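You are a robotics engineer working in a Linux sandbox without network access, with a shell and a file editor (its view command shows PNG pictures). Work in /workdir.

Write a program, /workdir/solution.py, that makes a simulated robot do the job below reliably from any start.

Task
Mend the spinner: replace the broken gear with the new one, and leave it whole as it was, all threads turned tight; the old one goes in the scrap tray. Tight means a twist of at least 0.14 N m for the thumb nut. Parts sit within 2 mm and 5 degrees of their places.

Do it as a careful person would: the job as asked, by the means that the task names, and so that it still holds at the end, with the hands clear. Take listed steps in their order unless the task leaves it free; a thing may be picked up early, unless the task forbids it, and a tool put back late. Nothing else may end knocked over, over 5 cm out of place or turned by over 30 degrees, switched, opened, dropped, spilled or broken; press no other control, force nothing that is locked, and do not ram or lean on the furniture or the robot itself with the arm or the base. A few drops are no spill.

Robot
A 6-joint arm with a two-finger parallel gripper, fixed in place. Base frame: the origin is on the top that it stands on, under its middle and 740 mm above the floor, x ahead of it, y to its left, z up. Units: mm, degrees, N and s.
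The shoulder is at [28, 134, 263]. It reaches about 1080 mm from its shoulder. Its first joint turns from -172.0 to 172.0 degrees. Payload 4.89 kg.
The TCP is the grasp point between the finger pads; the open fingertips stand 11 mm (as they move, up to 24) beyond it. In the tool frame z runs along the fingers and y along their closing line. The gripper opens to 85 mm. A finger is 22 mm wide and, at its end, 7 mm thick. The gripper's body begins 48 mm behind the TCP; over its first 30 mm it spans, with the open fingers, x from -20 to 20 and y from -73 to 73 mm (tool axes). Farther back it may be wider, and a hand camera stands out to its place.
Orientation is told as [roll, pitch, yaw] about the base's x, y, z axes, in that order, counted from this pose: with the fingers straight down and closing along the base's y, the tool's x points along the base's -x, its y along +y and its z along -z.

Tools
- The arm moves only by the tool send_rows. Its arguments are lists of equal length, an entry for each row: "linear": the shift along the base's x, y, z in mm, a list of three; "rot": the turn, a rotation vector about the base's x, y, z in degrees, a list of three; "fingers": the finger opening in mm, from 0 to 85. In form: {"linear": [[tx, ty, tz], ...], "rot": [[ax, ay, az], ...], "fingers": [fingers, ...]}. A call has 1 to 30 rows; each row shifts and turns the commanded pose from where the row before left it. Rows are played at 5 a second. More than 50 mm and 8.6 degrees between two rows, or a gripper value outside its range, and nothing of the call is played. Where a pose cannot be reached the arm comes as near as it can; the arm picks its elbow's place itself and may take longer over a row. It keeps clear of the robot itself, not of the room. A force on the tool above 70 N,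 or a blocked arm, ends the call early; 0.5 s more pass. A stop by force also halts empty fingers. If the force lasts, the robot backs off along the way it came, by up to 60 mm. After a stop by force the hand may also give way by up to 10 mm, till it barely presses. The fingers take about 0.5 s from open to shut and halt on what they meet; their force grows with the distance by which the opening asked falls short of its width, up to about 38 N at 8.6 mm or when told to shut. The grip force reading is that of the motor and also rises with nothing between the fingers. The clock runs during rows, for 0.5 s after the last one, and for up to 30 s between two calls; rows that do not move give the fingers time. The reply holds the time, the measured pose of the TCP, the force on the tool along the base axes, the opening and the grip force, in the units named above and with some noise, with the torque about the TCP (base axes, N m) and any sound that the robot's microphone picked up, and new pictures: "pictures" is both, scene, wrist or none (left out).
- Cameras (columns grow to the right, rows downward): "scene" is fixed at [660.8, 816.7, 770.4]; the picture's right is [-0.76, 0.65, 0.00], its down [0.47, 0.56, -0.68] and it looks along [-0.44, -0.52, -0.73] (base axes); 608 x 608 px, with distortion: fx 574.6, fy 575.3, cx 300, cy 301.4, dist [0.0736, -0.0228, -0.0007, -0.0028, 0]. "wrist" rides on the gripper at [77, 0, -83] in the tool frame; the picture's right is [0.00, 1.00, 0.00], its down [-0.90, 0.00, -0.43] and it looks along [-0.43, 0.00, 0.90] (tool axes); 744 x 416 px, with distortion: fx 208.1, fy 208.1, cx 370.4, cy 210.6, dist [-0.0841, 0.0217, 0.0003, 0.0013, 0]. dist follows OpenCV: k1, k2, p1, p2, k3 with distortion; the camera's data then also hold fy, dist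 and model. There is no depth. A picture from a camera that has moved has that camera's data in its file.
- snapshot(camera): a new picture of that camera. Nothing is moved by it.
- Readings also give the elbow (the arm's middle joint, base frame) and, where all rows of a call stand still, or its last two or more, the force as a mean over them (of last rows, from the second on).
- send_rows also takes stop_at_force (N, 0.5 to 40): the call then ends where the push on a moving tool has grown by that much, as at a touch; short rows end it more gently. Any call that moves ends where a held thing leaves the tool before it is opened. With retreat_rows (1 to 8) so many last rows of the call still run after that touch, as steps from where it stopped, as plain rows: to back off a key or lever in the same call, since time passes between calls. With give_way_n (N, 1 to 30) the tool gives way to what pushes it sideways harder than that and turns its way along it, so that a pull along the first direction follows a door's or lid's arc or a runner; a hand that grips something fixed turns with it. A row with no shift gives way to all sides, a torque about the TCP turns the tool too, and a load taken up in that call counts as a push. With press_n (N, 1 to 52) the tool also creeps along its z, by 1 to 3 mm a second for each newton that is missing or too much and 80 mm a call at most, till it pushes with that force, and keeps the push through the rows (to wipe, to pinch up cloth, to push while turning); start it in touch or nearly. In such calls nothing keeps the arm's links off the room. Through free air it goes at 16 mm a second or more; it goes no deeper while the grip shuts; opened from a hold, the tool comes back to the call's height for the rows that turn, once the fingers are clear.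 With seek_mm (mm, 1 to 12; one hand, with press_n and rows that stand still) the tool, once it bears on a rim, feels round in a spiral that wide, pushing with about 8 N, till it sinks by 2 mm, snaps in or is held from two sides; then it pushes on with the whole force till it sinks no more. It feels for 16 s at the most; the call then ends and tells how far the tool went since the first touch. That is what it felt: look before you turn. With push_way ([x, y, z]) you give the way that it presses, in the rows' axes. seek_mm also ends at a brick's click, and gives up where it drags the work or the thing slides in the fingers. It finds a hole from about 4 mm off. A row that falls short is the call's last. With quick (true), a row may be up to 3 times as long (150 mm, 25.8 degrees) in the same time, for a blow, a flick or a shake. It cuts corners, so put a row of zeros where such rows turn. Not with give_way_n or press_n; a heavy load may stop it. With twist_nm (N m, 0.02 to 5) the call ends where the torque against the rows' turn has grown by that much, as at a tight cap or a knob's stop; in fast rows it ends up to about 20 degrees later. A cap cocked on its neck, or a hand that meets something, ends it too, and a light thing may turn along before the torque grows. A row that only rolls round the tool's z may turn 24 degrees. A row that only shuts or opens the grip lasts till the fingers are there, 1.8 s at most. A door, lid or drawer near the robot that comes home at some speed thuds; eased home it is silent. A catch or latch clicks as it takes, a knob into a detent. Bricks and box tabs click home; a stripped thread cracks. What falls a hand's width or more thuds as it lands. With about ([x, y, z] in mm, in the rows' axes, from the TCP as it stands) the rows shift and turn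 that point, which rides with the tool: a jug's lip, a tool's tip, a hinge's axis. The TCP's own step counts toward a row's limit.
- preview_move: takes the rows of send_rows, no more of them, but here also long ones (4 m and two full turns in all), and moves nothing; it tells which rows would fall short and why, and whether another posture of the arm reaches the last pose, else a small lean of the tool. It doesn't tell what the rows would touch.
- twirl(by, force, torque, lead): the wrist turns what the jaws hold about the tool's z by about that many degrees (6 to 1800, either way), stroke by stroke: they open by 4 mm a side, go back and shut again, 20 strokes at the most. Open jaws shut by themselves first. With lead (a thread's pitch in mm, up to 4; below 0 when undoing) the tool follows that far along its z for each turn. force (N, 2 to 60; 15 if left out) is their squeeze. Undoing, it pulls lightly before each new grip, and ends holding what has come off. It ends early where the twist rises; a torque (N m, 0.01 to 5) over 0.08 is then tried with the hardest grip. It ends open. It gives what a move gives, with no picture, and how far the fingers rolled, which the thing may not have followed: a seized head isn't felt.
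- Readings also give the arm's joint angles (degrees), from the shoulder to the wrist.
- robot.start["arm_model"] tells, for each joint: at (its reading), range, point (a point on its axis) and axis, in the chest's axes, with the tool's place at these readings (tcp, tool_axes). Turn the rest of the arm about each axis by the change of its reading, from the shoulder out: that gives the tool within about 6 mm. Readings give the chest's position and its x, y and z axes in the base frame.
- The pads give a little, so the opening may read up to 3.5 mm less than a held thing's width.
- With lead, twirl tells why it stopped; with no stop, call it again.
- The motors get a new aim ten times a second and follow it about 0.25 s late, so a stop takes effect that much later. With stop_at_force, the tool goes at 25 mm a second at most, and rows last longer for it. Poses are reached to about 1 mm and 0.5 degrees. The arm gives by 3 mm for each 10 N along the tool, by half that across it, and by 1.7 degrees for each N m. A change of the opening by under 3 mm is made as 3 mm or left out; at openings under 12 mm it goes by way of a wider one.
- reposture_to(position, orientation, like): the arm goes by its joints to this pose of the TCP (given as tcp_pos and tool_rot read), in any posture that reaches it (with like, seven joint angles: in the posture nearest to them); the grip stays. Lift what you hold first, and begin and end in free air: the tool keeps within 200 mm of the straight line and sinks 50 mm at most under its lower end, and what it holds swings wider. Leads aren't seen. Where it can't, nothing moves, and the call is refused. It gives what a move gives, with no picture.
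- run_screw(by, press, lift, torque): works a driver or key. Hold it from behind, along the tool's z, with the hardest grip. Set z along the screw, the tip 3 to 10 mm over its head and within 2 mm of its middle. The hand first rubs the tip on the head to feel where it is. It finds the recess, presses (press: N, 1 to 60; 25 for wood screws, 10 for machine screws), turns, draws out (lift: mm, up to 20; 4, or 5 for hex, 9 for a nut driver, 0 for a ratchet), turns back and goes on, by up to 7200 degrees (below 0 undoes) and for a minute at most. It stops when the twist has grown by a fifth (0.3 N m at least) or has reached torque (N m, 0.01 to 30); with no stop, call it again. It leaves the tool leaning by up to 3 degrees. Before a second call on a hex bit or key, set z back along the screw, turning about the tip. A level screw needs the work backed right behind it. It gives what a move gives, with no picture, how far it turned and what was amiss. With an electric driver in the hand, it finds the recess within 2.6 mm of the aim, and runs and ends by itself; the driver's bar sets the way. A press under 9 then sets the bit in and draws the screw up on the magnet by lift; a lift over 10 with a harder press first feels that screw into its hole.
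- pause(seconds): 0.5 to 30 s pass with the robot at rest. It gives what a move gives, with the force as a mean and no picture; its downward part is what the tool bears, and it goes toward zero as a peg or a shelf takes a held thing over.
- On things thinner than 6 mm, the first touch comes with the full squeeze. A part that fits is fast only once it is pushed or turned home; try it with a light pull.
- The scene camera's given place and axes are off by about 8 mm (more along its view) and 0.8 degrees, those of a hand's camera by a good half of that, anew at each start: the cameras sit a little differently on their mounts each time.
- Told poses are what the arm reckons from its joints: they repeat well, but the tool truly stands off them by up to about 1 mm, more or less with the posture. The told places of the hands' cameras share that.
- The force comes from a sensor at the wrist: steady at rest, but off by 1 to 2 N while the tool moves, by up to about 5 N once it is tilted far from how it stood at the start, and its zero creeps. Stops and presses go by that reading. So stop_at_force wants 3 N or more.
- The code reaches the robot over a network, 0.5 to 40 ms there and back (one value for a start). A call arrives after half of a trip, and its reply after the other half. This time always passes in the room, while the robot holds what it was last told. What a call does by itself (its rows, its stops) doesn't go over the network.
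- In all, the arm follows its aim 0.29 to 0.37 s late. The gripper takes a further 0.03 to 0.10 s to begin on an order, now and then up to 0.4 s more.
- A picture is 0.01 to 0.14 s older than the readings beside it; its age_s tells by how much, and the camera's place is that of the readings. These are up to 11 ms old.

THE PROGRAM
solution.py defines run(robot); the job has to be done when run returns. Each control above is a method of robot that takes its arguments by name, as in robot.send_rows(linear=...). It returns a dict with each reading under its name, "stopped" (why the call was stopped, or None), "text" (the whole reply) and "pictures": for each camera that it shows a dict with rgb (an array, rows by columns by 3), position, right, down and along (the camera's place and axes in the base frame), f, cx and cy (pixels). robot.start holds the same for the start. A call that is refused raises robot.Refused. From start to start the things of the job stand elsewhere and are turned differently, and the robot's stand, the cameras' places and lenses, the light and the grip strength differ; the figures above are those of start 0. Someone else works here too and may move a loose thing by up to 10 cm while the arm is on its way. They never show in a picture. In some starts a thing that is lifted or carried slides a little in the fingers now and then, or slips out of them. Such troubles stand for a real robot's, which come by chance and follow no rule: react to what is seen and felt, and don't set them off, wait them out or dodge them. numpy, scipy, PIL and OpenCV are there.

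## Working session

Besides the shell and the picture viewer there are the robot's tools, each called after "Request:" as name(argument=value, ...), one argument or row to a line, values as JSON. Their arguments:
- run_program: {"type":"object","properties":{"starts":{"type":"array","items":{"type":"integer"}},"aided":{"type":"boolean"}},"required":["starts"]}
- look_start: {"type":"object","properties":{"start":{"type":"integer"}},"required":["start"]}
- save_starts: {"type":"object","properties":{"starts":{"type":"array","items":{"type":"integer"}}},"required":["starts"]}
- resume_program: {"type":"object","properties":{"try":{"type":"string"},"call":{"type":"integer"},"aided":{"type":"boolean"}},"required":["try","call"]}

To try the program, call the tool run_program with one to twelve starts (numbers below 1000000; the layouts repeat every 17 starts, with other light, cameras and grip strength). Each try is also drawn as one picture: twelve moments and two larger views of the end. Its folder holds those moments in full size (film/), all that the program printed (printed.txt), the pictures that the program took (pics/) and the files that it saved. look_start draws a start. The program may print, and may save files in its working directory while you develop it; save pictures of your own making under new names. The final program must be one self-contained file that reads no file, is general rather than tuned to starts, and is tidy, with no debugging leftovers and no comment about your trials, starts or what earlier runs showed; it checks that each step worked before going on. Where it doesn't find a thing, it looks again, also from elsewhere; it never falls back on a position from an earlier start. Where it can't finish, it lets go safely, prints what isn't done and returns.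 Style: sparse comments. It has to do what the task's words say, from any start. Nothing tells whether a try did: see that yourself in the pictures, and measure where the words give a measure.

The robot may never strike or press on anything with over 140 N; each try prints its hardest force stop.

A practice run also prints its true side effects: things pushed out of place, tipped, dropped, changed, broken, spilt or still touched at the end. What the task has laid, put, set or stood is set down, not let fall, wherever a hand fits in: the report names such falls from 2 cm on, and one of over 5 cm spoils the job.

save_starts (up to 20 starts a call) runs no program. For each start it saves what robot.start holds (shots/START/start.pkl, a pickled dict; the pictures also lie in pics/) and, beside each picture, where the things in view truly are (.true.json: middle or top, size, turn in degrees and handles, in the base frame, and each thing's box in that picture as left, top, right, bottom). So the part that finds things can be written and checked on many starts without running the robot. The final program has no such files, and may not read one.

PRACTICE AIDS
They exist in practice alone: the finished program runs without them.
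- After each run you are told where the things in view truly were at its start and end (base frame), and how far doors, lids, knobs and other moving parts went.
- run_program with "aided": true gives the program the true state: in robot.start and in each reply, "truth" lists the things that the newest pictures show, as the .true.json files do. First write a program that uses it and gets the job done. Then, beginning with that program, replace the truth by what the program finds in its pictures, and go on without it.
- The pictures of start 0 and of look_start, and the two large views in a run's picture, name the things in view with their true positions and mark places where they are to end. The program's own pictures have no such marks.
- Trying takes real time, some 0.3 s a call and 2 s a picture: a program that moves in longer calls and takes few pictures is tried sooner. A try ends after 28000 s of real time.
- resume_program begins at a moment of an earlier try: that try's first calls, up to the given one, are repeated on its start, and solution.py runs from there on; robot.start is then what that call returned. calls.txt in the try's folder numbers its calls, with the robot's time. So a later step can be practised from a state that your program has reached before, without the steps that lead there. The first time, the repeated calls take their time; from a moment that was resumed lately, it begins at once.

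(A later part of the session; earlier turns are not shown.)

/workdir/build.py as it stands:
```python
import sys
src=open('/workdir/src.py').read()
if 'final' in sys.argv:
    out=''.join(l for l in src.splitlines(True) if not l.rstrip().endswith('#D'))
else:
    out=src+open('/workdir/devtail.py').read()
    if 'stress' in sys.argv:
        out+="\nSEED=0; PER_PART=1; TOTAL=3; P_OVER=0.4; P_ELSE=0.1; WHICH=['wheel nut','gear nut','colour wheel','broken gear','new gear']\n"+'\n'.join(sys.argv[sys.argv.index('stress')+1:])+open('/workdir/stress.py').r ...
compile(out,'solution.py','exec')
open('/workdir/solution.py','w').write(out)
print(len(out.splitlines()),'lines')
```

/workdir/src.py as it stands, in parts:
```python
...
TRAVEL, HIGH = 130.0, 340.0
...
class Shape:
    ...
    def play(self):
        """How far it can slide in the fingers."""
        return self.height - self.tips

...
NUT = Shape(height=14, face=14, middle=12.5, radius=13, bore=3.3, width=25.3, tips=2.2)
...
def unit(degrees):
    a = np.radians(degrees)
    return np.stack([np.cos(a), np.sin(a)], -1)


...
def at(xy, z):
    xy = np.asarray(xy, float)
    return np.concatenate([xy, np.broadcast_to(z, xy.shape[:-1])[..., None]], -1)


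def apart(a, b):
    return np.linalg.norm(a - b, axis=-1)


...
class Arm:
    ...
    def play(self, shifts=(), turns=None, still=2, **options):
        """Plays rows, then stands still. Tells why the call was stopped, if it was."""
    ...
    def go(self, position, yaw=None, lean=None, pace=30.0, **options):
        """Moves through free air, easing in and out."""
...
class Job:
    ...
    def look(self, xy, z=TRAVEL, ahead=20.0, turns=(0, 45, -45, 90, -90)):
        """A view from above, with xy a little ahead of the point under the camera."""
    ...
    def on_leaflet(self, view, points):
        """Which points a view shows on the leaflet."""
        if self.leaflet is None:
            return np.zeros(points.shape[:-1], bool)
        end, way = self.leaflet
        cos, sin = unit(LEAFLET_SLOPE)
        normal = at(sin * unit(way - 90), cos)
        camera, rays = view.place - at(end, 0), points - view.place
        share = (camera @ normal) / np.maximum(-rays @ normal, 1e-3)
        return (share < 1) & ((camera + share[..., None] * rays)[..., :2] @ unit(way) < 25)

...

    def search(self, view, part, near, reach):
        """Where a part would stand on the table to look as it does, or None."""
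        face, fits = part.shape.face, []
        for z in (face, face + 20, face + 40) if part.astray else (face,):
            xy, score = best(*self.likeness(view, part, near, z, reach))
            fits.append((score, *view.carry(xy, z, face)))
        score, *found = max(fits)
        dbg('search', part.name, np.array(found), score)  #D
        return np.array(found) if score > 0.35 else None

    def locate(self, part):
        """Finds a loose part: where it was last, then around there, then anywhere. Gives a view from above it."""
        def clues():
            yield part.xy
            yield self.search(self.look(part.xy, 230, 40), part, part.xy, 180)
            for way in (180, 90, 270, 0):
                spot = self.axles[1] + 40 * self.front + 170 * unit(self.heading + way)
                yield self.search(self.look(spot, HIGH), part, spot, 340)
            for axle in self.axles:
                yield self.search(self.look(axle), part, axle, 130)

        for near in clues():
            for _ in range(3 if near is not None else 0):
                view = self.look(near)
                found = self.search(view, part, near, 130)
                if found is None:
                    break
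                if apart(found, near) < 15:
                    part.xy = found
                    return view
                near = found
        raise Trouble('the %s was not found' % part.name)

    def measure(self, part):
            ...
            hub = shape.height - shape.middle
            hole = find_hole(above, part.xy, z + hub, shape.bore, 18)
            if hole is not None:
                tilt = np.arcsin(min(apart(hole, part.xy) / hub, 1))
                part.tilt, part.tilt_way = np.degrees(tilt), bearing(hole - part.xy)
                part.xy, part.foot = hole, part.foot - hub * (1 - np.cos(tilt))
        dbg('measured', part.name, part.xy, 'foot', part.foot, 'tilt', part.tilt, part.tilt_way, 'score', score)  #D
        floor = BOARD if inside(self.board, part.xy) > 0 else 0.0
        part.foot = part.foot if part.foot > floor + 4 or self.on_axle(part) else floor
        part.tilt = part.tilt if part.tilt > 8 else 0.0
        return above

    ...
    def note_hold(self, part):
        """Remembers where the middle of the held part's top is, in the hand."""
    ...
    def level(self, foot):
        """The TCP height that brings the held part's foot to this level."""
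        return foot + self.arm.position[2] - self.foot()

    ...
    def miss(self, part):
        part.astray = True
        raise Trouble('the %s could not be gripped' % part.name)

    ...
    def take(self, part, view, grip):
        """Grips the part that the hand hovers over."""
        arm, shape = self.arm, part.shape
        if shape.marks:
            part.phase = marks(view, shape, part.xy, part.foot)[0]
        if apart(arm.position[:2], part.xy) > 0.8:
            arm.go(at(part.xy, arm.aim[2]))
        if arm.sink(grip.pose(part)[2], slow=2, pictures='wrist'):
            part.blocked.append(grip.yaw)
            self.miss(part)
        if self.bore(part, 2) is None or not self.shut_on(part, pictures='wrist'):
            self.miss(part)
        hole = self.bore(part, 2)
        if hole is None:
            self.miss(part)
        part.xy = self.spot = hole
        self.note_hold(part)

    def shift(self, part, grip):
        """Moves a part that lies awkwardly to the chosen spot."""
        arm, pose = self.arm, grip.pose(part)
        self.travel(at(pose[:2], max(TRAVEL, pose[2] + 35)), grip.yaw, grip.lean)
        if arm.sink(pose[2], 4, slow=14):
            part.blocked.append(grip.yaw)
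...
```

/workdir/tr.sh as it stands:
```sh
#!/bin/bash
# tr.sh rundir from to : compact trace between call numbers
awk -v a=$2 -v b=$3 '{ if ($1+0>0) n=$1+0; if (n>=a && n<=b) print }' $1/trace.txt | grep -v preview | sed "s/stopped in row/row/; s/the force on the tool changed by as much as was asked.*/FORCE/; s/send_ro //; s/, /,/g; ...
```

View /workdir/pics/leaf.png

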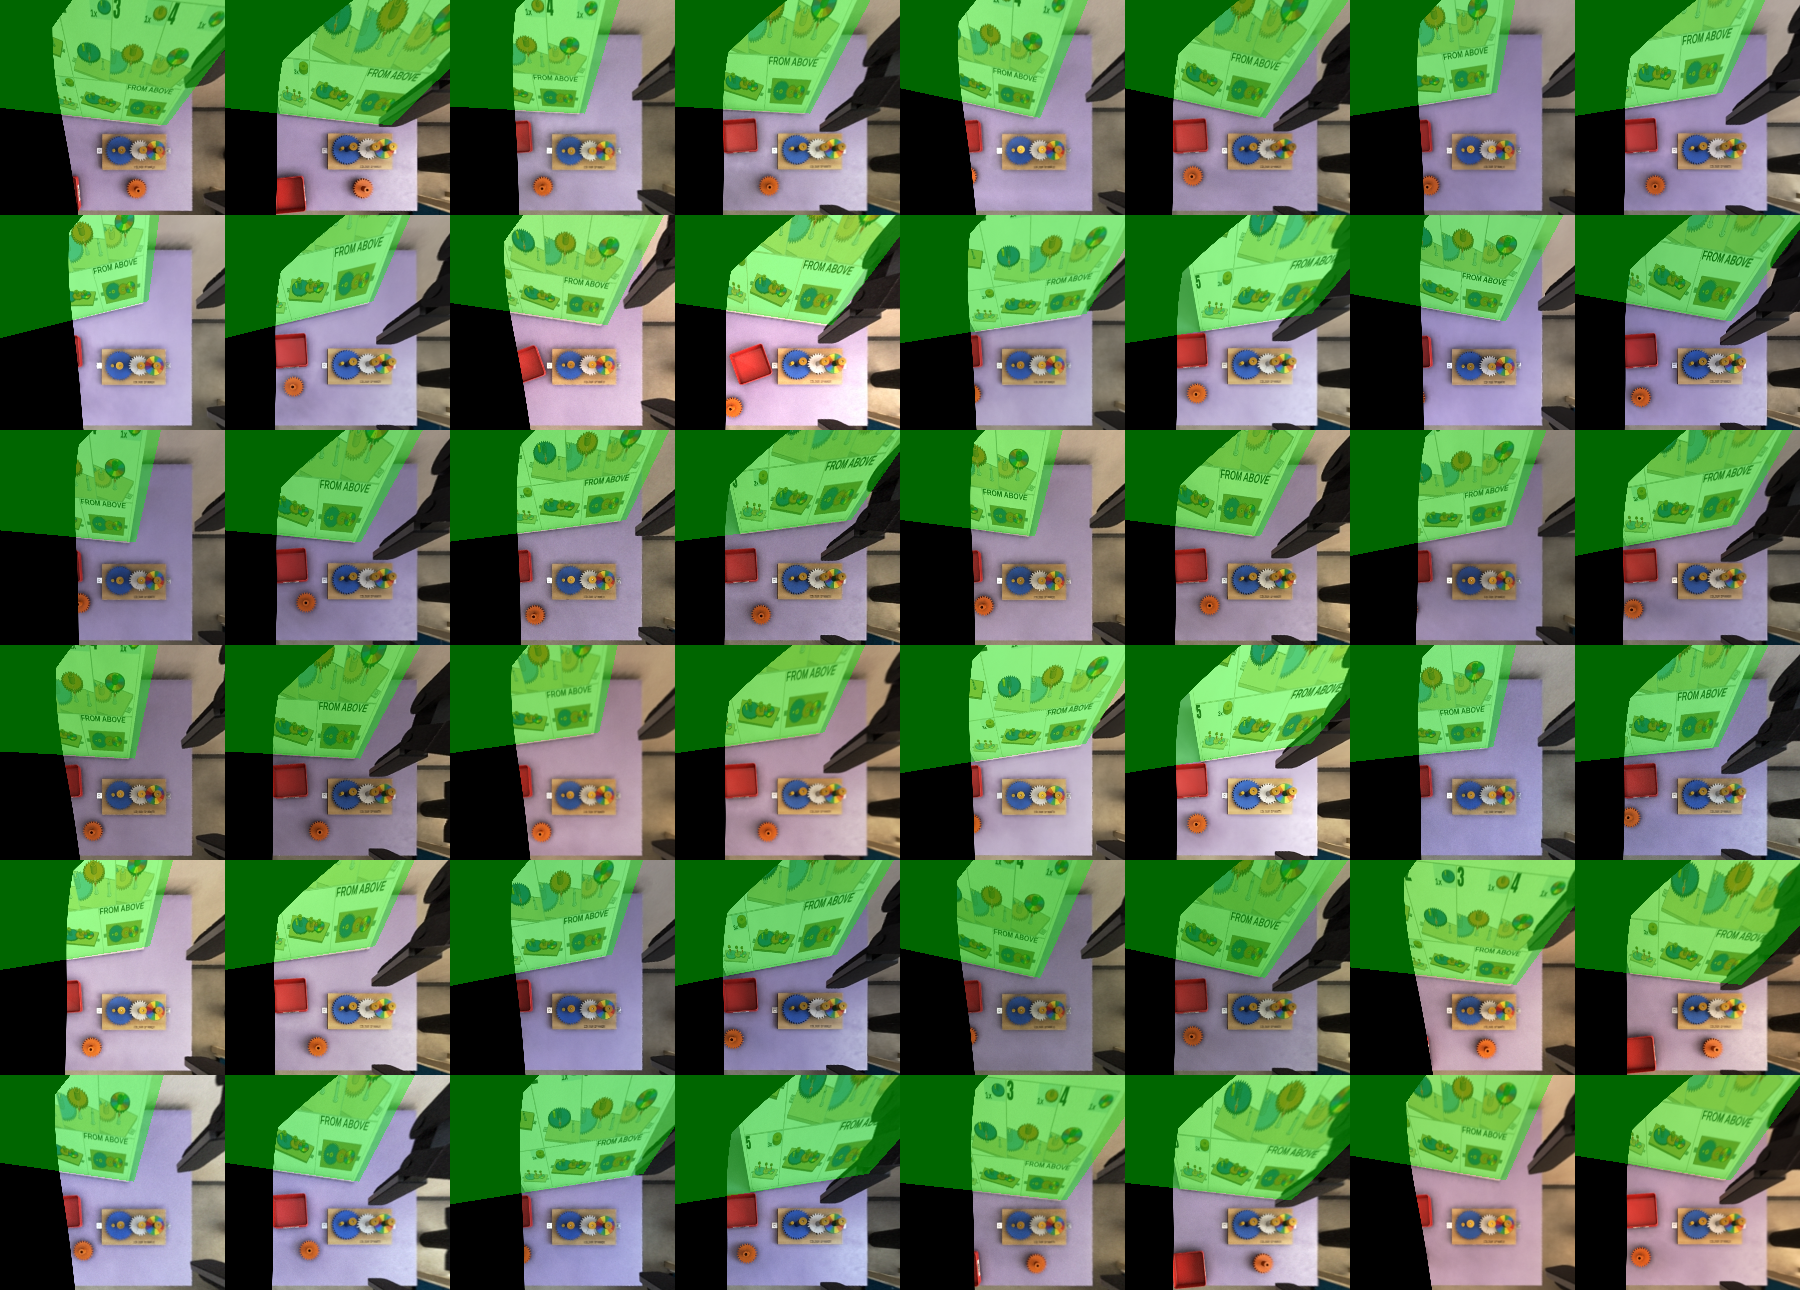

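```bash
cd /workdir && python3 - <<'E'
s=open('src.py').read()
def rep(a,b):
    global s
    assert s.count(a)==1,(s.count(a),a)
    s=s.replace(a,b)
rep('''        return (share < 1) & ((camera''','''        return (share > 0) & (share < 1) & ((camera''')
rep('''    def search(self, view, part, near, reach):''','''    def search(self, view, part, near, reach, least=0.35):''')
rep('''if score > 0.35 else None''','''if score > least else None''')
rep('''        def clues():
            yield part.xy
            yield self.search(self.look(part.xy, 230, 40), part, part.xy, 180)
            for way in (180, 90, 270, 0):
                spot = self.axles[1] + 40 * self.front + 170 * unit(self.heading + way)
                yield self.search(self.look(spot, HIGH), part, spot, 340)
            for axle in self.axles:
                yield self.search(self.look(axle), part, axle, 130)

        for near in clues():
            for _ in range(3 if near is not None else 0):
                view = self.look(near)
                found = self.search(view, part, near, 130)
                if found is None:
                    break
                if apart(found, near) < 15:
                    part.xy = found
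                    return view
                near = found
''','''        def clues(least):
            yield part.xy
            yield self.search(self.look(part.xy, 230, 40), part, part.xy, 180, least)
            for way in (180, 90, 270, 0):
                spot = self.axles[1] + 40 * self.front + 170 * unit(self.heading + way)
                yield self.search(self.look(spot, HIGH), part, spot, 340, least)
            for axle in self.axles:
                yield self.search(self.look(axle), part, axle, 130, least)

        # A nut on its side shows less of itself.
        for least in (0.35, 0.2) if part.shape is NUT else (0.35,):
            for near in clues(least):
                for _ in range(3 if near is not None else 0):
                    view = self.look(near)
                    found = self.search(view, part, near, 130, least)
                    if found is None:
                        break
                    if apart(found, near) < 15:
                        part.xy = found
                        return view
                    near = found
''')
rep('''        self.note_hold(part)
        part.astray = True
        arm.go(at(arm.aim[:2], self.level(part.shape.carry)), pace=8)
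''','''        self.note_hold(part)
        part.astray = True
        if arm.play([[0, 0, 2]] * 6, still=0, stop_at_force=15):
            self.held = None
            self.miss(part)
        arm.go(at(arm.aim[:2], self.level(part.shape.carry)), pace=8)
''')
open('src.py','w').write(s)
E
python3 build.py stress "TOTAL=3" "P_OVER=0.45" "P_ELSE=0.15" "SEED=5"; cat ev.sh
```

```text
1301 lines
#!/bin/bash
for d in "$@"; do echo "== $d"; awk '{ if ($1+0>0) n=$1+0; if ($0 ~ /# (TROUBLE|DROP|measured|TRUE|side)/) print n, $0 }' $d/trace.txt | sed 's/\[[^]]*, 59.0\] tilt 0 z\[52.0, 66.0\];\?//g; s/  */ /g; s/\.0\b//g' | cut -c1-140; done
```

Request:
run_program(
  starts=[1054,1013,1008,1071,1011,1019,1060,1047,1033,1041,1082,1090],
  aided=true,
)

```text
start 1054: the program ran to its end; ended at 714 s after 338 calls; force stops 0; side effects: none; picture: runs/027_start1054/film.png
truly, at the start (base frame, mm): crank gear middle [130.0, 475.0, 33.0], turned 90.0 degrees; new gear middle [277.0, 539.0, 19.0], turned -7.0 degrees; colour wheel middle [130.0, 603.0, 33.0], turned 90.0 degrees; thumb nut middle [130.0, 475.0, 59.0], turned 90.0 degrees; thumb nut middle [130.0, 548.0, 59.0], turned 90.0 degrees; thumb nut middle [130.0, 603.0, 59.0], turned 90.0 degrees; broken gear middle [130.0, 548.0, 33.0], turned 90.0 degrees; scrap tray top [299.0, 256.0, 4.0], turned -174.0 degrees; scrap tray middle [299.0, 256.0, 15.0], turned -174.0 degrees
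truly, at the end (base frame, mm): crank gear middle [130.0, 475.0, 33.0], turned 90.0 degrees; new gear middle [130.0, 548.0, 33.0], turned 0.0 degrees; colour wheel middle [130.0, 603.0, 33.0], turned 90.0 degrees; thumb nut middle [130.0, 475.0, 59.0], turned 90.0 degrees; thumb nut middle [130.0, 548.0, 59.0], turned 34.0 degrees; thumb nut middle [130.0, 603.0, 59.0], turned 15.0 degrees; broken gear middle [300.0, 256.0, 23.0], turned 90.0 degrees; scrap tray top [299.0, 256.0, 4.0], turned -174.0 degrees; leaflet middle [-86.0, 438.0, 133.0], turned 84.0 degrees; scrap tray middle [299.0, 256.0, 15.0], turned -174.0 degrees
The spinner is mended.

start 1013: the program ran to its end; ended at 978 s after 475 calls; force stops 0; side effects: none; picture: runs/027_start1013/film.png
truly, at the start (base frame, mm): crank gear middle [492.0, -322.0, 33.0], turned -45.0 degrees; new gear middle [276.0, -248.0, 19.0], turned -60.0 degrees; colour wheel middle [582.0, -412.0, 33.0], turned -45.0 degrees; thumb nut middle [492.0, -322.0, 59.0], turned -45.0 degrees; thumb nut middle [543.0, -373.0, 59.0], turned -45.0 degrees; thumb nut middle [582.0, -412.0, 59.0], turned -45.0 degrees; broken gear middle [543.0, -373.0, 33.0], turned -45.0 degrees; scrap tray top [375.0, -134.0, 4.0], turned -41.0 degrees; scrap tray middle [375.0, -134.0, 15.0], turned -41.0 degrees; leaflet middle [591.0, -40.0, 133.0], turned -57.0 degrees
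truly, at the end (base frame, mm): crank gear middle [492.0, -322.0, 33.0], turned -50.0 degrees; new gear middle [543.0, -373.0, 33.0], turned -30.0 degrees; colour wheel middle [582.0, -412.0, 33.0], turned -45.0 degrees; thumb nut middle [492.0, -322.0, 59.0], turned -45.0 degrees; thumb nut middle [543.0, -373.0, 59.0], turned -112.0 degrees; thumb nut middle [582.0, -412.0, 59.0], turned -134.0 degrees; broken gear middle [375.0, -135.0, 23.0], turned 179.0 degrees; scrap tray top [375.0, -134.0, 4.0], turned -41.0 degrees; leaflet middle [591.0, -40.0, 133.0], turned -57.0 degrees; scrap tray middle [375.0, -134.0, 15.0], turned -41.0 degrees
The spinner is mended.

start 1008: the program ran to its end; ended at 1103 s after 877 calls; force stops 0; side effects: none; picture: runs/027_start1008/film.png
truly, at the start (base frame, mm): crank gear middle [80.0, 575.0, 33.0], turned 90.0 degrees; new gear middle [222.0, 450.0, 19.0], turned 145.0 degrees; colour wheel middle [80.0, 703.0, 33.0], turned 90.0 degrees; thumb nut middle [80.0, 575.0, 59.0], turned 90.0 degrees; thumb nut middle [80.0, 648.0, 59.0], turned 90.0 degrees; thumb nut middle [80.0, 703.0, 59.0], turned 90.0 degrees; broken gear middle [80.0, 648.0, 33.0], turned 90.0 degrees; scrap tray top [30.0, 360.0, 4.0], turned 94.0 degrees; scrap tray middle [30.0, 360.0, 15.0], turned 94.0 degrees; leaflet middle [-214.0, 515.0, 133.0], turned 86.0 degrees
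truly, at the end (base frame, mm): crank gear middle [80.0, 575.0, 33.0], turned 93.0 degrees; new gear middle [222.0, 450.0, 19.0], turned 145.0 degrees; colour wheel middle [175.0, 763.0, 19.0], turned 168.0 degrees; thumb nut middle [80.0, 575.0, 59.0], turned 90.0 degrees; thumb nut middle [-32.0, 648.0, 7.0], turned 15.0 degrees; broken gear middle [80.0, 648.0, 33.0], turned 77.0 degrees; scrap tray top [30.0, 360.0, 4.0], turned 94.0 degrees; leaflet middle [-214.0, 515.0, 133.0], turned 86.0 degrees; scrap tray middle [30.0, 360.0, 15.0], turned 94.0 degrees
Not done: take off the colour wheel (the colour wheel was not found), nor the steps after it.

start 1071: the program ran to its end; ended at 986 s after 469 calls; force stops 0; side effects: none; picture: runs/027_start1071/film.png
truly, at the start (base frame, mm): crank gear middle [130.0, 475.0, 33.0], turned 90.0 degrees; new gear middle [277.0, 539.0, 19.0], turned -7.0 degrees; colour wheel middle [130.0, 603.0, 33.0], turned 90.0 degrees; thumb nut middle [130.0, 475.0, 59.0], turned 90.0 degrees; thumb nut middle [130.0, 548.0, 59.0], turned 90.0 degrees; thumb nut middle [130.0, 603.0, 59.0], turned 90.0 degrees; broken gear middle [130.0, 548.0, 33.0], turned 90.0 degrees; scrap tray top [299.0, 256.0, 4.0], turned -174.0 degrees; leaflet middle [-86.0, 438.0, 133.0], turned 84.0 degrees
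truly, at the end (base frame, mm): crank gear middle [130.0, 475.0, 33.0], turned 89.0 degrees; new gear middle [130.0, 548.0, 33.0], turned -1.0 degrees; colour wheel middle [130.0, 603.0, 33.0], turned 90.0 degrees; thumb nut middle [130.0, 475.0, 59.0], turned 90.0 degrees; thumb nut middle [130.0, 548.0, 59.0], turned -84.0 degrees; thumb nut middle [130.0, 603.0, 59.0], turned 17.0 degrees; broken gear middle [300.0, 255.0, 23.0], turned 92.0 degrees; scrap tray top [299.0, 256.0, 4.0], turned -174.0 degrees; leaflet middle [-86.0, 438.0, 133.0], turned 84.0 degrees; scrap tray middle [299.0, 256.0, 15.0], turned -174.0 degrees
The spinner is mended.

start 1011: the program ran to its end; ended at 921 s after 443 calls; force stops 0; side effects: none; picture: runs/027_start1011/film.png
truly, at the start (base frame, mm): crank gear middle [492.0, -322.0, 33.0], turned -45.0 degrees; new gear middle [314.0, -345.0, 19.0], turned 173.0 degrees; colour wheel middle [582.0, -412.0, 33.0], turned -45.0 degrees; thumb nut middle [492.0, -322.0, 59.0], turned -45.0 degrees; thumb nut middle [543.0, -373.0, 59.0], turned -45.0 degrees; thumb nut middle [582.0, -412.0, 59.0], turned -45.0 degrees; broken gear middle [543.0, -373.0, 33.0], turned -45.0 degrees; scrap tray top [375.0, -134.0, 4.0], turned -41.0 degrees; leaflet middle [621.0, -14.0, 133.0], turned -37.0 degrees; scrap tray middle [375.0, -134.0, 15.0], turned -41.0 degrees
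truly, at the end (base frame, mm): crank gear middle [492.0, -322.0, 33.0], turned -45.0 degrees; new gear middle [543.0, -373.0, 33.0], turned -165.0 degrees; colour wheel middle [582.0, -412.0, 33.0], turned -45.0 degrees; thumb nut middle [492.0, -322.0, 59.0], turned -45.0 degrees; thumb nut middle [543.0, -373.0, 59.0], turned 150.0 degrees; thumb nut middle [582.0, -412.0, 59.0], turned -117.0 degrees; broken gear middle [375.0, -133.0, 23.0], turned -47.0 degrees; scrap tray top [375.0, -134.0, 4.0], turned -41.0 degrees; scrap tray middle [375.0, -134.0, 15.0], turned -41.0 degrees; leaflet middle [621.0, -14.0, 133.0], turned -37.0 degrees
The spinner is mended.

start 1019: the program ran to its end; ended at 735 s after 355 calls; force stops 0; side effects: none; picture: runs/027_start1019/film.png
truly, at the start (base frame, mm): crank gear middle [130.0, 575.0, 33.0], turned 90.0 degrees; new gear middle [241.0, 387.0, 19.0], turned -79.0 degrees; colour wheel middle [130.0, 703.0, 33.0], turned 90.0 degrees; thumb nut middle [130.0, 575.0, 59.0], turned 90.0 degrees; thumb nut middle [130.0, 648.0, 59.0], turned 90.0 degrees; thumb nut middle [130.0, 703.0, 59.0], turned 90.0 degrees; broken gear middle [130.0, 648.0, 33.0], turned 90.0 degrees; scrap tray top [80.0, 360.0, 4.0], turned 94.0 degrees; scrap tray middle [80.0, 360.0, 15.0], turned 94.0 degrees
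truly, at the end (base frame, mm): crank gear middle [130.0, 575.0, 33.0], turned 90.0 degrees; new gear middle [130.0, 648.0, 33.0], turned -59.0 degrees; colour wheel middle [130.0, 703.0, 33.0], turned 90.0 degrees; thumb nut middle [130.0, 575.0, 59.0], turned 90.0 degrees; thumb nut middle [130.0, 648.0, 59.0], turned 16.0 degrees; thumb nut middle [130.0, 703.0, 59.0], turned 19.0 degrees; broken gear middle [80.0, 359.0, 23.0], turned 90.0 degrees; scrap tray top [80.0, 360.0, 4.0], turned 94.0 degrees; leaflet middle [-129.0, 592.0, 133.0], turned 99.0 degrees; scrap tray middle [80.0, 360.0, 15.0], turned 94.0 degrees
The spinner is mended.

start 1060: the program ran to its end; ended at 721 s after 337 calls; force stops 0; side effects: none; picture: runs/027_start1060/film.png
truly, at the start (base frame, mm): crank gear middle [130.0, 575.0, 33.0], turned 90.0 degrees; new gear middle [227.0, 435.0, 19.0], turned -116.0 degrees; colour wheel middle [130.0, 703.0, 33.0], turned 90.0 degrees; thumb nut middle [130.0, 575.0, 59.0], turned 90.0 degrees; thumb nut middle [130.0, 648.0, 59.0], turned 90.0 degrees; thumb nut middle [130.0, 703.0, 59.0], turned 90.0 degrees; broken gear middle [130.0, 648.0, 33.0], turned 90.0 degrees; scrap tray top [80.0, 360.0, 4.0], turned 94.0 degrees; leaflet middle [-167.0, 416.0, 133.0], turned 82.0 degrees; scrap tray middle [80.0, 360.0, 15.0], turned 94.0 degrees
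truly, at the end (base frame, mm): crank gear middle [130.0, 575.0, 33.0], turned 90.0 degrees; new gear middle [130.0, 648.0, 33.0], turned -120.0 degrees; colour wheel middle [130.0, 703.0, 33.0], turned 29.0 degrees; thumb nut middle [130.0, 575.0, 59.0], turned 90.0 degrees; thumb nut middle [130.0, 648.0, 59.0], turned 31.0 degrees; thumb nut middle [130.0, 703.0, 59.0], turned 32.0 degrees; broken gear middle [80.0, 359.0, 23.0], turned 90.0 degrees; scrap tray top [80.0, 360.0, 4.0], turned 94.0 degrees; scrap tray middle [80.0, 360.0, 15.0], turned 94.0 degrees; leaflet middle [-167.0, 416.0, 133.0], turned 82.0 degrees
The spinner is mended.

start 1047: the program ran to its end; ended at 732 s after 358 calls; force stops 0; side effects: none; picture: runs/027_start1047/film.png
truly, at the start (base frame, mm): crank gear middle [492.0, -322.0, 33.0], turned -45.0 degrees; new gear middle [276.0, -248.0, 19.0], turned -60.0 degrees; colour wheel middle [582.0, -412.0, 33.0], turned -45.0 degrees; thumb nut middle [492.0, -322.0, 59.0], turned -45.0 degrees; thumb nut middle [543.0, -373.0, 59.0], turned -45.0 degrees; thumb nut middle [582.0, -412.0, 59.0], turned -45.0 degrees; broken gear middle [543.0, -373.0, 33.0], turned -45.0 degrees; scrap tray top [375.0, -134.0, 4.0], turned -41.0 degrees
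truly, at the end (base frame, mm): crank gear middle [491.0, -322.0, 33.0], turned -45.0 degrees; new gear middle [543.0, -373.0, 33.0], turned -45.0 degrees; colour wheel middle [582.0, -412.0, 33.0], turned -45.0 degrees; thumb nut middle [492.0, -322.0, 59.0], turned -45.0 degrees; thumb nut middle [543.0, -373.0, 59.0], turned -115.0 degrees; thumb nut middle [582.0, -412.0, 59.0], turned -172.0 degrees; broken gear middle [375.0, -134.0, 23.0], turned -45.0 degrees; scrap tray top [375.0, -134.0, 4.0], turned -41.0 degrees; leaflet middle [591.0, -40.0, 133.0], turned -57.0 degrees; scrap tray middle [375.0, -134.0, 15.0], turned -41.0 degrees
The spinner is mended.

start 1033: the program ran to its end; ended at 766 s after 361 calls; force stops 0; side effects: none; picture: runs/027_start1033/film.png
truly, at the start (base frame, mm): crank gear middle [80.0, 575.0, 33.0], turned 90.0 degrees; new gear middle [199.0, 366.0, 19.0], turned -87.0 degrees; colour wheel middle [80.0, 703.0, 33.0], turned 90.0 degrees; thumb nut middle [80.0, 575.0, 59.0], turned 90.0 degrees; thumb nut middle [80.0, 648.0, 59.0], turned 90.0 degrees; thumb nut middle [80.0, 703.0, 59.0], turned 90.0 degrees; broken gear middle [80.0, 648.0, 33.0], turned 90.0 degrees; scrap tray top [30.0, 360.0, 4.0], turned 94.0 degrees; leaflet middle [-236.0, 579.0, 133.0], turned 93.0 degrees; scrap tray middle [30.0, 360.0, 15.0], turned 94.0 degrees
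truly, at the end (base frame, mm): crank gear middle [80.0, 575.0, 33.0], turned 90.0 degrees; new gear middle [80.0, 648.0, 33.0], turned -90.0 degrees; colour wheel middle [80.0, 703.0, 33.0], turned 90.0 degrees; thumb nut middle [80.0, 575.0, 59.0], turned 90.0 degrees; thumb nut middle [80.0, 648.0, 59.0], turned 17.0 degrees; thumb nut middle [80.0, 703.0, 59.0], turned 17.0 degrees; broken gear middle [30.0, 360.0, 23.0], turned 90.0 degrees; scrap tray top [30.0, 360.0, 4.0], turned 94.0 degrees; leaflet middle [-236.0, 579.0, 133.0], turned 93.0 degrees; scrap tray middle [30.0, 360.0, 15.0], turned 94.0 degrees
The spinner is mended.

start 1041: the program ran to its end; ended at 2138 s after 1291 calls; force stops 0; side effects: none; picture: runs/027_start1041/film.png
truly, at the start (base frame, mm): crank gear middle [80.0, 575.0, 33.0], turned 90.0 degrees; new gear middle [214.0, 440.0, 19.0], turned -89.0 degrees; colour wheel middle [80.0, 703.0, 33.0], turned 90.0 degrees; thumb nut middle [80.0, 575.0, 59.0], turned 90.0 degrees; thumb nut middle [80.0, 648.0, 59.0], turned 90.0 degrees; thumb nut middle [80.0, 703.0, 59.0], turned 90.0 degrees; broken gear middle [80.0, 648.0, 33.0], turned 90.0 degrees; scrap tray top [30.0, 360.0, 4.0], turned 94.0 degrees; scrap tray middle [30.0, 360.0, 15.0], turned 94.0 degrees
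truly, at the end (base frame, mm): crank gear middle [80.0, 575.0, 33.0], turned 88.0 degrees; new gear middle [214.0, 440.0, 19.0], turned -89.0 degrees; colour wheel middle [207.0, 579.0, 19.0], turned 90.0 degrees; thumb nut middle [-32.0, 648.0, 7.0], turned 14.0 degrees; thumb nut middle [-32.0, 578.0, 7.0], turned 15.0 degrees; broken gear middle [183.0, 745.0, 39.0], turned 150.0 degrees
Not done: put the broken gear in the tray (the broken gear was not found), nor the steps after it.

start 1082: the program ran to its end; ended at 1172 s after 654 calls; force stops 0; side effects: none; picture: runs/027_start1082/film.png
truly, at the start (base frame, mm): crank gear middle [80.0, 575.0, 33.0], turned 90.0 degrees; new gear middle [219.0, 389.0, 19.0], turned 86.0 degrees; colour wheel middle [80.0, 703.0, 33.0], turned 90.0 degrees; thumb nut middle [80.0, 575.0, 59.0], turned 90.0 degrees; thumb nut middle [80.0, 648.0, 59.0], turned 90.0 degrees; thumb nut middle [80.0, 703.0, 59.0], turned 90.0 degrees; broken gear middle [80.0, 648.0, 33.0], turned 90.0 degrees; scrap tray top [30.0, 360.0, 4.0], turned 94.0 degrees; leaflet middle [-219.0, 439.0, 133.0], turned 105.0 degrees; scrap tray middle [30.0, 360.0, 15.0], turned 94.0 degrees
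truly, at the end (base frame, mm): crank gear middle [80.0, 575.0, 33.0], turned 88.0 degrees; new gear middle [219.0, 389.0, 19.0], turned 86.0 degrees; colour wheel middle [207.0, 577.0, 19.0], turned 90.0 degrees; thumb nut middle [80.0, 575.0, 59.0], turned 90.0 degrees; thumb nut middle [-32.0, 648.0, 7.0], turned 15.0 degrees; thumb nut middle [-32.0, 579.0, 7.0], turned 14.0 degrees; broken gear middle [212.0, 749.0, 19.0], turned -105.0 degrees; scrap tray top [30.0, 360.0, 4.0], turned 94.0 degrees; scrap tray middle [30.0, 360.0, 15.0], turned 94.0 degrees
Not done: put the broken gear in the tray (the broken gear could not be gripped), nor the steps after it.

start 1090: the program ran to its end; ended at 1188 s after 568 calls; force stops 0; side effects: none; picture: runs/027_start1090/film.png
truly, at the start (base frame, mm): crank gear middle [130.0, 575.0, 33.0], turned 90.0 degrees; new gear middle [255.0, 363.0, 19.0], turned -115.0 degrees; colour wheel middle [130.0, 703.0, 33.0], turned 90.0 degrees; thumb nut middle [130.0, 575.0, 59.0], turned 90.0 degrees; thumb nut middle [130.0, 648.0, 59.0], turned 90.0 degrees; thumb nut middle [130.0, 703.0, 59.0], turned 90.0 degrees; broken gear middle [130.0, 648.0, 33.0], turned 90.0 degrees; scrap tray top [80.0, 360.0, 4.0], turned 94.0 degrees
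truly, at the end (base frame, mm): crank gear middle [130.0, 575.0, 33.0], turned 90.0 degrees; new gear middle [130.0, 648.0, 33.0], turned -120.0 degrees; colour wheel middle [130.0, 703.0, 33.0], turned 90.0 degrees; thumb nut middle [130.0, 575.0, 59.0], turned 90.0 degrees; thumb nut middle [130.0, 648.0, 59.0], turned 3.0 degrees; thumb nut middle [130.0, 703.0, 59.0], turned 14.0 degrees; broken gear middle [80.0, 360.0, 23.0], turned -135.0 degrees; scrap tray top [80.0, 360.0, 4.0], turned 94.0 degrees; leaflet middle [-177.0, 503.0, 133.0], turned 80.0 degrees; scrap tray middle [80.0, 360.0, 15.0], turned 94.0 degrees
The spinner is mended.
```

```bash
cd /workdir && ./ev.sh runs/027_* | cut -c1-150 | awk '/^==/{n=0} {n++; if(n<=16) print}'
```

```text
== runs/027_start1008
138 # DROP colour wheel [ 95.14 687.91 128.53] foot 79.10 
138 # TRUE [175, 763, 19] tilt 180 z[0, 38]
138 # TROUBLE dropped 
205 # TROUBLE the colour wheel was not found 
272 # TROUBLE the colour wheel was not found 
339 # TROUBLE the colour wheel was not found 
406 # TROUBLE the colour wheel was not found 
473 # TROUBLE the colour wheel was not found 
540 # TROUBLE the colour wheel was not found 
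607 # TROUBLE the colour wheel was not found 
674 # TROUBLE the colour wheel was not found 
741 # TROUBLE the colour wheel was not found 
808 # TROUBLE the colour wheel was not found 
875 # TROUBLE the colour wheel was not found 
== runs/027_start1011
137 # DROP colour wheel [ 581.55 -412.03 92.02] foot 42.62 
137 # TRUE [582, -412, 33] tilt 0 z[14, 52]
137 # TROUBLE dropped 
145 # measured colour wheel [ 581.61 -412.04] foot 13.00 tilt 0.00 0.00 score 2.87
145 # TRUE [582, -412, 33] tilt 0 z[14, 52]
170 # DROP broken gear [ 543.01 -373.32 128.3 ] foot 83.40 
170 # TRUE [543, -373, 33] tilt 0 z[14, 52]
170 # TROUBLE dropped 
180 # measured broken gear [ 543.14 -373.38] foot 15.00 tilt 0.00 0.00 score 2.47
180 # TRUE [543, -373, 33] tilt 0 z[14, 52]
220 # TROUBLE the colour wheel could not be gripped 
230 # measured colour wheel [ 433.22 -497.61] foot 0.49 tilt 2.05 114.26 score 2.89
230 # TRUE [433, -497, 19] tilt 0 z[0, 38]
254 # DROP gear nut [ 589.82 -326.96 104.45] foot 77.54 
254 # TRUE [611, -311, 7] tilt 180 z[0, 14]; [572, -245, 7] tilt 0 z[0, 14]
== runs/027_start1013
139 # DROP colour wheel [ 581.86 -409.97 92.16] foot 42.76 
139 # TRUE [582, -412, 33] tilt 0 z[14, 52]
139 # TROUBLE dropped 
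147 # measured colour wheel [ 581.88 -410.08] foot 13.50 tilt 0.00 0.00 score 2.88
147 # TRUE [582, -412, 33] tilt 0 z[14, 52]
157 # TROUBLE a part slipped out 
165 # measured colour wheel [ 581.88 -410.08] foot 13.50 tilt 0.00 0.00 score 2.88
165 # TRUE [582, -412, 33] tilt 0 z[14, 52]
191 # DROP broken gear [ 534.58 -359.65 128.77] foot 83.40 
191 # TRUE [595, -325, 30] tilt 10 z[2, 59]
191 # TROUBLE dropped 
203 # measured broken gear [ 597.01 -320.3 ] foot 16.48 tilt 11.76 62.18 score 2.41
203 # TRUE [595, -325, 30] tilt 10 z[2, 59]
223 # measured broken gear [ 465.48 -478.72] foot 1.96 tilt 3.11 3.85 score 2.55
223 # TRUE [465, -480, 19] tilt 0 z[0, 38]
== runs/027_start1019
138 # DROP colour wheel [130.52 702.3 124.54] foot 75.14 
138 # TRUE [130, 702, 33] tilt 0 z[14, 52]
138 # TROUBLE dropped 
146 # measured colour wheel [130.48 702.47] foot 13.50 tilt 0.00 0.00 score 2.87
146 # TRUE [130, 702, 33] tilt 0 z[14, 52]
173 # DROP broken gear [ 80.22 359.54 94.7 ] foot 50.21 
173 # TRUE [80, 359, 23] tilt 0 z[4, 42]
173 # TROUBLE dropped 
226 # DROP gear nut [ 18.34 648.8 104.3 ] foot 77.70 
226 # TRUE [17, 649, 7] tilt 0 z[0, 14]; [18, 578, 7] tilt 0 z[0, 14]
226 # TROUBLE dropped 
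234 # measured gear nut [ 17.73 649.2 ] foot -0.50 tilt 0.00 0.00 score 3.14
234 # TRUE [17, 649, 7] tilt 0 z[0, 14]; [18, 578, 7] tilt 0 z[0, 14]
== runs/027_start1033
151 # DROP broken gear [ 81.17 647.83 125.21] foot 80.31 
151 # TRUE [80, 648, 33] tilt 0 z[14, 52]
151 # TROUBLE dropped 
161 # measured broken gear [ 81.15 647.81] foot 15.00 tilt 0.00 0.00 score 2.39
161 # TRUE [80, 648, 33] tilt 0 z[14, 52]
196 # TROUBLE the colour wheel could not be gripped 
206 # measured colour wheel [211.69 509.99] foot 2.00 tilt 1.29 -149.82 score 2.89
206 # TRUE [211, 510, 19] tilt 0 z[0, 38]
215 # DROP colour wheel [ 81.09 702.77 128.8 ] foot 79.00 
215 # TRUE [80, 703, 33] tilt 0 z[14, 52]
215 # TROUBLE dropped 
223 # measured colour wheel [ 81.28 702.44] foot 14.50 tilt 0.00 -149.82 score 2.89
223 # TRUE [80, 703, 33] tilt 0 z[14, 52]
== runs/027_start1041
137 # DROP colour wheel [ 80.02 702.58 92.33] foot 42.93 
137 # TRUE [80, 703, 33] tilt 0 z[14, 52]
137 # TROUBLE dropped 
145 # measured colour wheel [ 79.99 702.4 ] foot 13.50 tilt 0.00 0.00 score 2.88
145 # TRUE [80, 703, 33] tilt 0 z[14, 52]
171 # DROP broken gear [ 77.43 633.23 127.86] foot 83.01 
171 # TRUE [109, 608, 40] tilt 121 z[-15, 96]
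171 # TROUBLE dropped 
189 # measured broken gear [110.31 609.49] foot 28.94 tilt 3.82 165.37 score 1.32
189 # TRUE [109, 608, 40] tilt 121 z[-15, 96]
195 # TROUBLE the broken gear could not be gripped 
205 # measured broken gear [110.46 608.78] foot 28.78 tilt 7.65 -152.59 score 1.34
205 # TRUE [109, 607, 40] tilt 121 z[-15, 96]
226 # measured broken gear [209.7 663.73] foot 12.50 tilt 0.00 -152.59 score 1.92
226 # TRUE [210, 664, 21] tilt 139 z[-29, 72]
== runs/027_start1047
141 # DROP colour wheel [ 403.34 -414.45 107.15] foot 57.26 
141 # TRUE [404, -415, 19] tilt 0 z[0, 38]
141 # TROUBLE dropped 
149 # measured colour wheel [ 403.3 -415.12] foot 0.47 tilt 3.33 99.15 score 2.90
149 # TRUE [404, -415, 19] tilt 0 z[0, 38]
159 # DROP broken gear [ 543.09 -373.78 86.37] foot 41.47 
159 # TRUE [543, -373, 33] tilt 0 z[14, 52]
159 # TROUBLE dropped 
169 # measured broken gear [ 543. -373.89] foot 14.00 tilt 0.00 0.00 score 2.44
169 # TRUE [543, -373, 33] tilt 0 z[14, 52]
== runs/027_start1054
== runs/027_start1060
138 # DROP colour wheel [206.54 626.46 129.12] foot 79.16 
138 # TRUE [224, 625, 25] tilt 22 z[-9, 59]
138 # TROUBLE dropped 
146 # measured colour wheel [231. 625.34] foot -0.74 tilt 22.73 -8.22 score 2.75
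146 # TRUE [224, 625, 25] tilt 22 z[-9, 59]
198 # measured colour wheel [273.72 555.31] foot 1.99 tilt 1.63 -38.64 score 2.88
198 # TRUE [274, 556, 19] tilt 0 z[0, 38]
== runs/027_start1071
167 # DROP broken gear [130.05 548.19 114.62] foot 69.72 
167 # TRUE [130, 548, 33] tilt 0 z[14, 52]
167 # TROUBLE dropped 
177 # measured broken gear [130.03 548.27] foot 14.50 tilt 0.00 0.00 score 2.43
177 # TRUE [130, 548, 33] tilt 0 z[14, 52]
213 # TROUBLE the colour wheel could not be gripped 
223 # measured colour wheel [316.03 470.72] foot 0.48 tilt 3.15 -147.22 score 2.90
223 # TRUE [316, 470, 19] tilt 0 z[0, 38]
248 # DROP gear nut [ 56.78 374.07 105.17] foot 78.08 
248 # TRUE [50, 360, 7] tilt 0 z[0, 14]; [18, 688, 7] tilt 0 z[0, 14]
248 # TROUBLE dropped 
258 # measured gear nut [ 51.03 360.22] foot -2.00 tilt 0.00 0.00 score 3.13
258 # TRUE [50, 360, 7] tilt 0 z[0, 14]; [18, 688, 7] tilt 0 z[0, 14]
266 # TROUBLE a part slipped out 
276 # measured gear nut [ 83.37 344.73] foot -6.50 tilt 0.00 0.00 score 3.12
== runs/027_start1082
137 # DROP colour wheel [ 80.34 703.07 92.25] foot 42.85 
137 # TRUE [80, 702, 33] tilt 0 z[14, 52]
137 # TROUBLE dropped 
145 # measured colour wheel [ 80.27 703.18] foot 14.00 tilt 0.00 0.00 score 2.90
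145 # TRUE [80, 702, 33] tilt 0 z[14, 52]
171 # DROP broken gear [ 77.53 633.78 129.11] foot 83.89 
171 # TRUE [111, 613, 40] tilt 121 z[-15, 96]
171 # TROUBLE dropped 
230 # measured broken gear [112.21 616.1 ] foot 25.77 tilt 7.77 167.06 score 1.41
230 # TRUE [111, 613, 40] tilt 121 z[-15, 96]
251 # measured broken gear [209.53 660.42] foot 12.50 tilt 0.00 167.06 score 1.92
251 # TRUE [210, 660, 21] tilt 139 z[-29, 72]
272 # measured broken gear [209.52 744.51] foot 14.00 tilt 0.00 167.06 score 1.97
272 # TRUE [209, 743, 21] tilt 139 z[-29, 71]
292 # measured broken gear [209.18 663.6 ] foot 15.50 tilt 0.00 167.06 score 1.95
== runs/027_start1090
138 # DROP colour wheel [130.06 702.77 92.16] foot 42.76 
138 # TRUE [130, 703, 33] tilt 0 z[14, 52]
138 # TROUBLE dropped 
146 # measured colour wheel [130.13 702.71] foot 14.00 tilt 0.00 0.00 score 2.90
146 # TRUE [130, 703, 33] tilt 0 z[14, 52]
172 # DROP broken gear [127.51 633.31 128.4 ] foot 83.50 
172 # TRUE [38, 692, 22] tilt 9 z[-5, 49]
172 # TROUBLE dropped 
184 # measured broken gear [ 36.78 693.25] foot 8.81 tilt 13.46 126.31 score 2.48
184 # TRUE [38, 692, 22] tilt 9 z[-5, 49]
204 # measured broken gear [259.82 668.62] foot 4.86 tilt 6.07 94.97 score 2.53
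204 # TRUE [260, 669, 19] tilt 0 z[0, 38]
224 # measured broken gear [259.69 756.51] foot 4.93 tilt 4.32 91.26 score 2.52
224 # TRUE [260, 757, 19] tilt 0 z[0, 38]
244 # measured broken gear [259.36 666.23] foot 4.93 tilt 4.23 104.46 score 2.52
```

```bash
cd /workdir && grep -h -A1 "# measured" runs/0{13,19,25,26,27}_*/trace.txt | python3 -c "
import sys,re
L=[l for l in sys.stdin if l.strip()!='--']
import numpy as np
out={}
for a,b in zip(L,L[1:]):
    m=re.search(r'measured (.*?) \[\s*(\S+)\s+(\S+?)\s*\] foot (\S+) tilt (\S+)',a)
    if not m or 'TRUE' not in b: continue
    xy=np.array([float(m[2]),float(m[3])])
    for c,t,z in re.findall(r'\[([^]]*)\] tilt (\S+) z\[([^]]*)\]',b):
        c=[float(x) for x in c.split(',')]; z=[float(x) for x in z.split(',')]
        if np.hypot(*(xy-c[:2]))<8 and t in('0','180','90'): out.setdefault((m[1].split()[-1] if 'nut' in m[1] else m[1],t,round(c[2])),[]).append(float(m[4]))
for k in sorted(out): print(k,len(out[k]),min(out[k]),max(out[k]))
"
```

```text
('broken gear', '0', 19) 24 1.96 6.41
('broken gear', '0', 33) 9 14.0 15.0
('broken gear', '180', 19) 2 15.37 15.44
('colour wheel', '0', 19) 13 0.46 2.0
('colour wheel', '0', 31) 1 14.0 14.0
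('colour wheel', '0', 33) 15 13.0 14.5
('new gear', '0', 19) 14 0.49 3.49
('new gear', '0', 31) 1 15.49 15.49
('nut', '0', 7) 24 -3.5 1.0
('nut', '0', 19) 2 11.5 14.5
('nut', '180', 7) 16 -8.0 -1.0
('nut', '180', 19) 1 11.0 11.0
('nut', '90', 13) 6 -5.0 1.0
```

```bash
cd /workdir && sed -i 's/part.foot > floor + 4 or self.on_axle(part)/part.foot > floor + 8 or self.on_axle(part)/' src.py && python3 build.py final && grep -n "dbg\|traceback\|open(\|#D" solution.py; python3 -m pyflakes solution.py 2>&1 | head; awk 'length>120' solution.py | wc -l; grep -n "#" solution.py; cp src.py src_v7.py; python3 - <<'E'
import ast,re
src=open('/workdir/solution.py').read(); t=ast.parse(src)
names=[n.name for n in ast.walk(t) if isinstance(n,(ast.FunctionDef,ast.ClassDef))]+[x.id for n in t.body if isinstance(n,ast.Assign) for x in ast.walk(n.targets[0]) if isinstance(x,ast.Name)]
print('unused:',[n for n in names if len(re.findall(r'\b%s\b'%n,src))<2])
for f in ast.walk(t):
    if isinstance(f,ast.FunctionDef):
        st={x.id for x in ast.walk(f) if isinstance(x,ast.Name) and isinstance(x.ctx,ast.Store)}|{a.arg for a in f.args.args}
        ld={x.id for x in ast.walk(f) if isinstance(x,ast.Name) and isinstance(x.ctx,ast.Load)}
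        u=st-ld-{'_','self'}
        if u: print(f.name,u)
E
```

```text
1209 lines
python3.13: No module named pyflakes
0
13:# The spinner, in mm over the table.
22:# The hand.
42:    height: float    # of the top, over the foot
43:    face: float      # of the wide face, over the foot
44:    middle: float    # of its outline, over the foot
46:    bore: float      # radius
47:    width: float     # between the fingers
48:    tips: float      # of the gripping fingertips, over the foot
49:    marks: int = 0   # teeth or colour sectors on the face
63:BOSS = 4.0   # the narrow foot under a nut's head
76:    astray: bool = False   # its height and tilt are unknown
79:    blocked: list = field(default_factory=list)   # yaws at which the fingers met something
86:    shift: float = 0.0     # of the fingers, across their closing line
120:# ---------------------------------------------------------------- pictures
216:    # The leaflet's drawings have an orange gear in the middle; the real one is white.
334:# ---------------------------------------------------------------- the arm
464:# ---------------------------------------------------------------- the job
476:    # ---- looking
564:        # A real part lies on the table, in the tray or on the spinner.
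596:        # A nut on its side shows less of itself.
753:    # ---- holding
776:            # The camera is kept away from the leaflet.
964:    # ---- nuts
1068:    # ---- gears
1103:        # Below this it may be seated already, having slid in the fingers.
1107:    # ---- the steps
unused: ['run']
```

```bash
cd /workdir && grep -n "STEP\|calibration\|colours\|DROP\|TRUE\|# tray " runs/026_start1054/trace.txt | cut -c1-220 | head -40; ./tr.sh runs/026_start1054 294 304 200; sed -n 295,299p runs/026_start1054/calls.txt | cut -c1-150; ls *.py
```

```text
1:   # STEP find the spinner
75:   # calibration [  2.8    3.81   5.03   0.09   0.35  -0.4  130.34 476.02 130.2  548.48
77:   # colours [0.76 0.62 0.64] 0.56
81:   # tray [297.12 264.44] [130.78 109.06] 5.31
83:   # STEP take off the wheel nut
156:   # STEP take off the gear nut
229:   # STEP take off the colour wheel
248:   # STEP put the broken gear in the tray
251:   # tray [299.26 256.06] [129.55 119.01] 5.71
262:   # tray below 0.95
269:   # tray [299.54 256.18] [129.95 119.21] 5.71
271:   # STEP mount the new gear
297:   # STEP mount the colour wheel
326:   # STEP tighten the gear nut
358:   # TRUE [130.0, 475.0, 59.0] tilt 0 z[52.0, 66.0]; [101.0, 341.0, 7.0] tilt 180 z[0.0, 14.0]; [18.0, 689.0, 7.0] tilt 0 z[0.0, 14.0]
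392:   # TRUE [130.0, 475.0, 59.0] tilt 0 z[52.0, 66.0]; [271.0, 509.0, 7.0] tilt 180 z[0.0, 14.0]; [18.0, 689.0, 7.0] tilt 0 z[0.0, 14.0]
420:   # TRUE [130.0, 475.0, 59.0] tilt 0 z[52.0, 66.0]; [270.0, 485.0, 13.0] tilt 90 z[-4.0, 31.0]; [18.0, 689.0, 7.0] tilt 0 z[0.0, 14.0]
442:   # TRUE [130.0, 475.0, 59.0] tilt 0 z[52.0, 66.0]; [271.0, 458.0, 7.0] tilt 0 z[0.0, 14.0]; [18.0, 689.0, 7.0] tilt 0 z[0.0, 14.0]
459:   # DROP gear nut [176.85 518.46 104.35] foot 78.20 
460:   # TRUE [130.0, 475.0, 59.0] tilt 0 z[52.0, 66.0]; [200.0, 609.0, 25.0] tilt 90 z[7.0, 43.0]; [18.0, 689.0, 7.0] tilt 0 z[0.0, 14.0]
294 n3 d[0,0,0] f10.0 {PIC} -> t608.6 p[271.7,458.0,26.5] r[0.1,-0.1,90.0] F[0.26,0.89,-0.16] T0.02 w26.1
 # hole [271.62 458.35] off [ 0.18 -0.06] size 2.87 fill 1.00 contrast 0.91 face 0.93
 # hold gear nut [ 0.33 0.06 -12.5 ]
295 n8 d[0,0,77.7] f10.0 -> t611.0 p[271.3,457.8,104.8] r[0.1,-0.1,90.0] F[01,0.97,-1.04] T-0.02 w26.1
296 n11 d[-109.3,69.7,-0.1] f32.1 -> t613.9 p[161.8,528.2,104.6] r[0,0.1,90.0] F[-0.19,0.96,04] T-0.01 w32.0
297 n2 d[0,0,0] f10.0 {'pictures': 'both'} -> t615.1 p[161.8,528.1,104.6] r[0,0.1,90.0] F[0.13,0.69,02] T0.0 w9.6
 # DROP gear nut [176.85 518.46 104.35] foot 78.20 
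 # TRUE [130.0,475.0,59.0] tilt 0 z[52.0,66.0]; [200.0,609.0,25.0] tilt 90 z[7.0,43.0]; [18.0,689.0,7.0] tilt 0 z[0,14.0]
 # TROUBLE dropped 
298 n3 d[0,0,0] f40.0 -> t616.7 p[161.8,528.1,104.6] r[0,0.1,90.0] F[0.11,0.7,-0.03] T0.0 w39.6
299 n4 d[0,0,25.4] f40.0 -> t618.1 p[161.8,528.2,130.1] r[0,0.1,90.0] F[-0.23,1.16,-0.62] T-0.02 w39.6
301 n4 d[-0.1,56.9,0] f40.0 {PIC} -> t619.7 p[161.4,584.8,129.8] r[0,0.1,90.0] F[-0.07,1.33,-0.05] T-0.01 w39.6
 # search gear nut [199.65 612.31] 0.28
303 n6 d[0.1,-19.9,100.1] f40.0 {PIC} -> t621.7 p[161.9,564.7,229.8] r[0,0.1,90.0] F[-0.06,0.86,06] T-0.01 w39.6
 # search gear nut [ 29.05 673.64] 0.20
295 611.0 s send_rows
296 613.9 s send_rows
297 615.1 s send_rows
298 616.7 s send_rows
299 618.1 s send_rows
body.py
build.py
dev.py
devtail.py
exp.py
exp_tight.py
lp.py
mont.py
solution.py
src.py
src_try.py
src_v1.py
src_v2.py
src_v3.py
src_v4.py
src_v5.py
src_v6.py
src_v7.py
stress.py
t_b.py
t_cal.py
t_cal2.py
t_col.py
t_find.py
t_find2.py
t_fp.py
t_geo.py
t_h.py
t_inv.py
t_inv2.py
t_leaf.py
t_light.py
t_nut.py
t_nut2.py
t_x.py
v1.py
vis0.py
```

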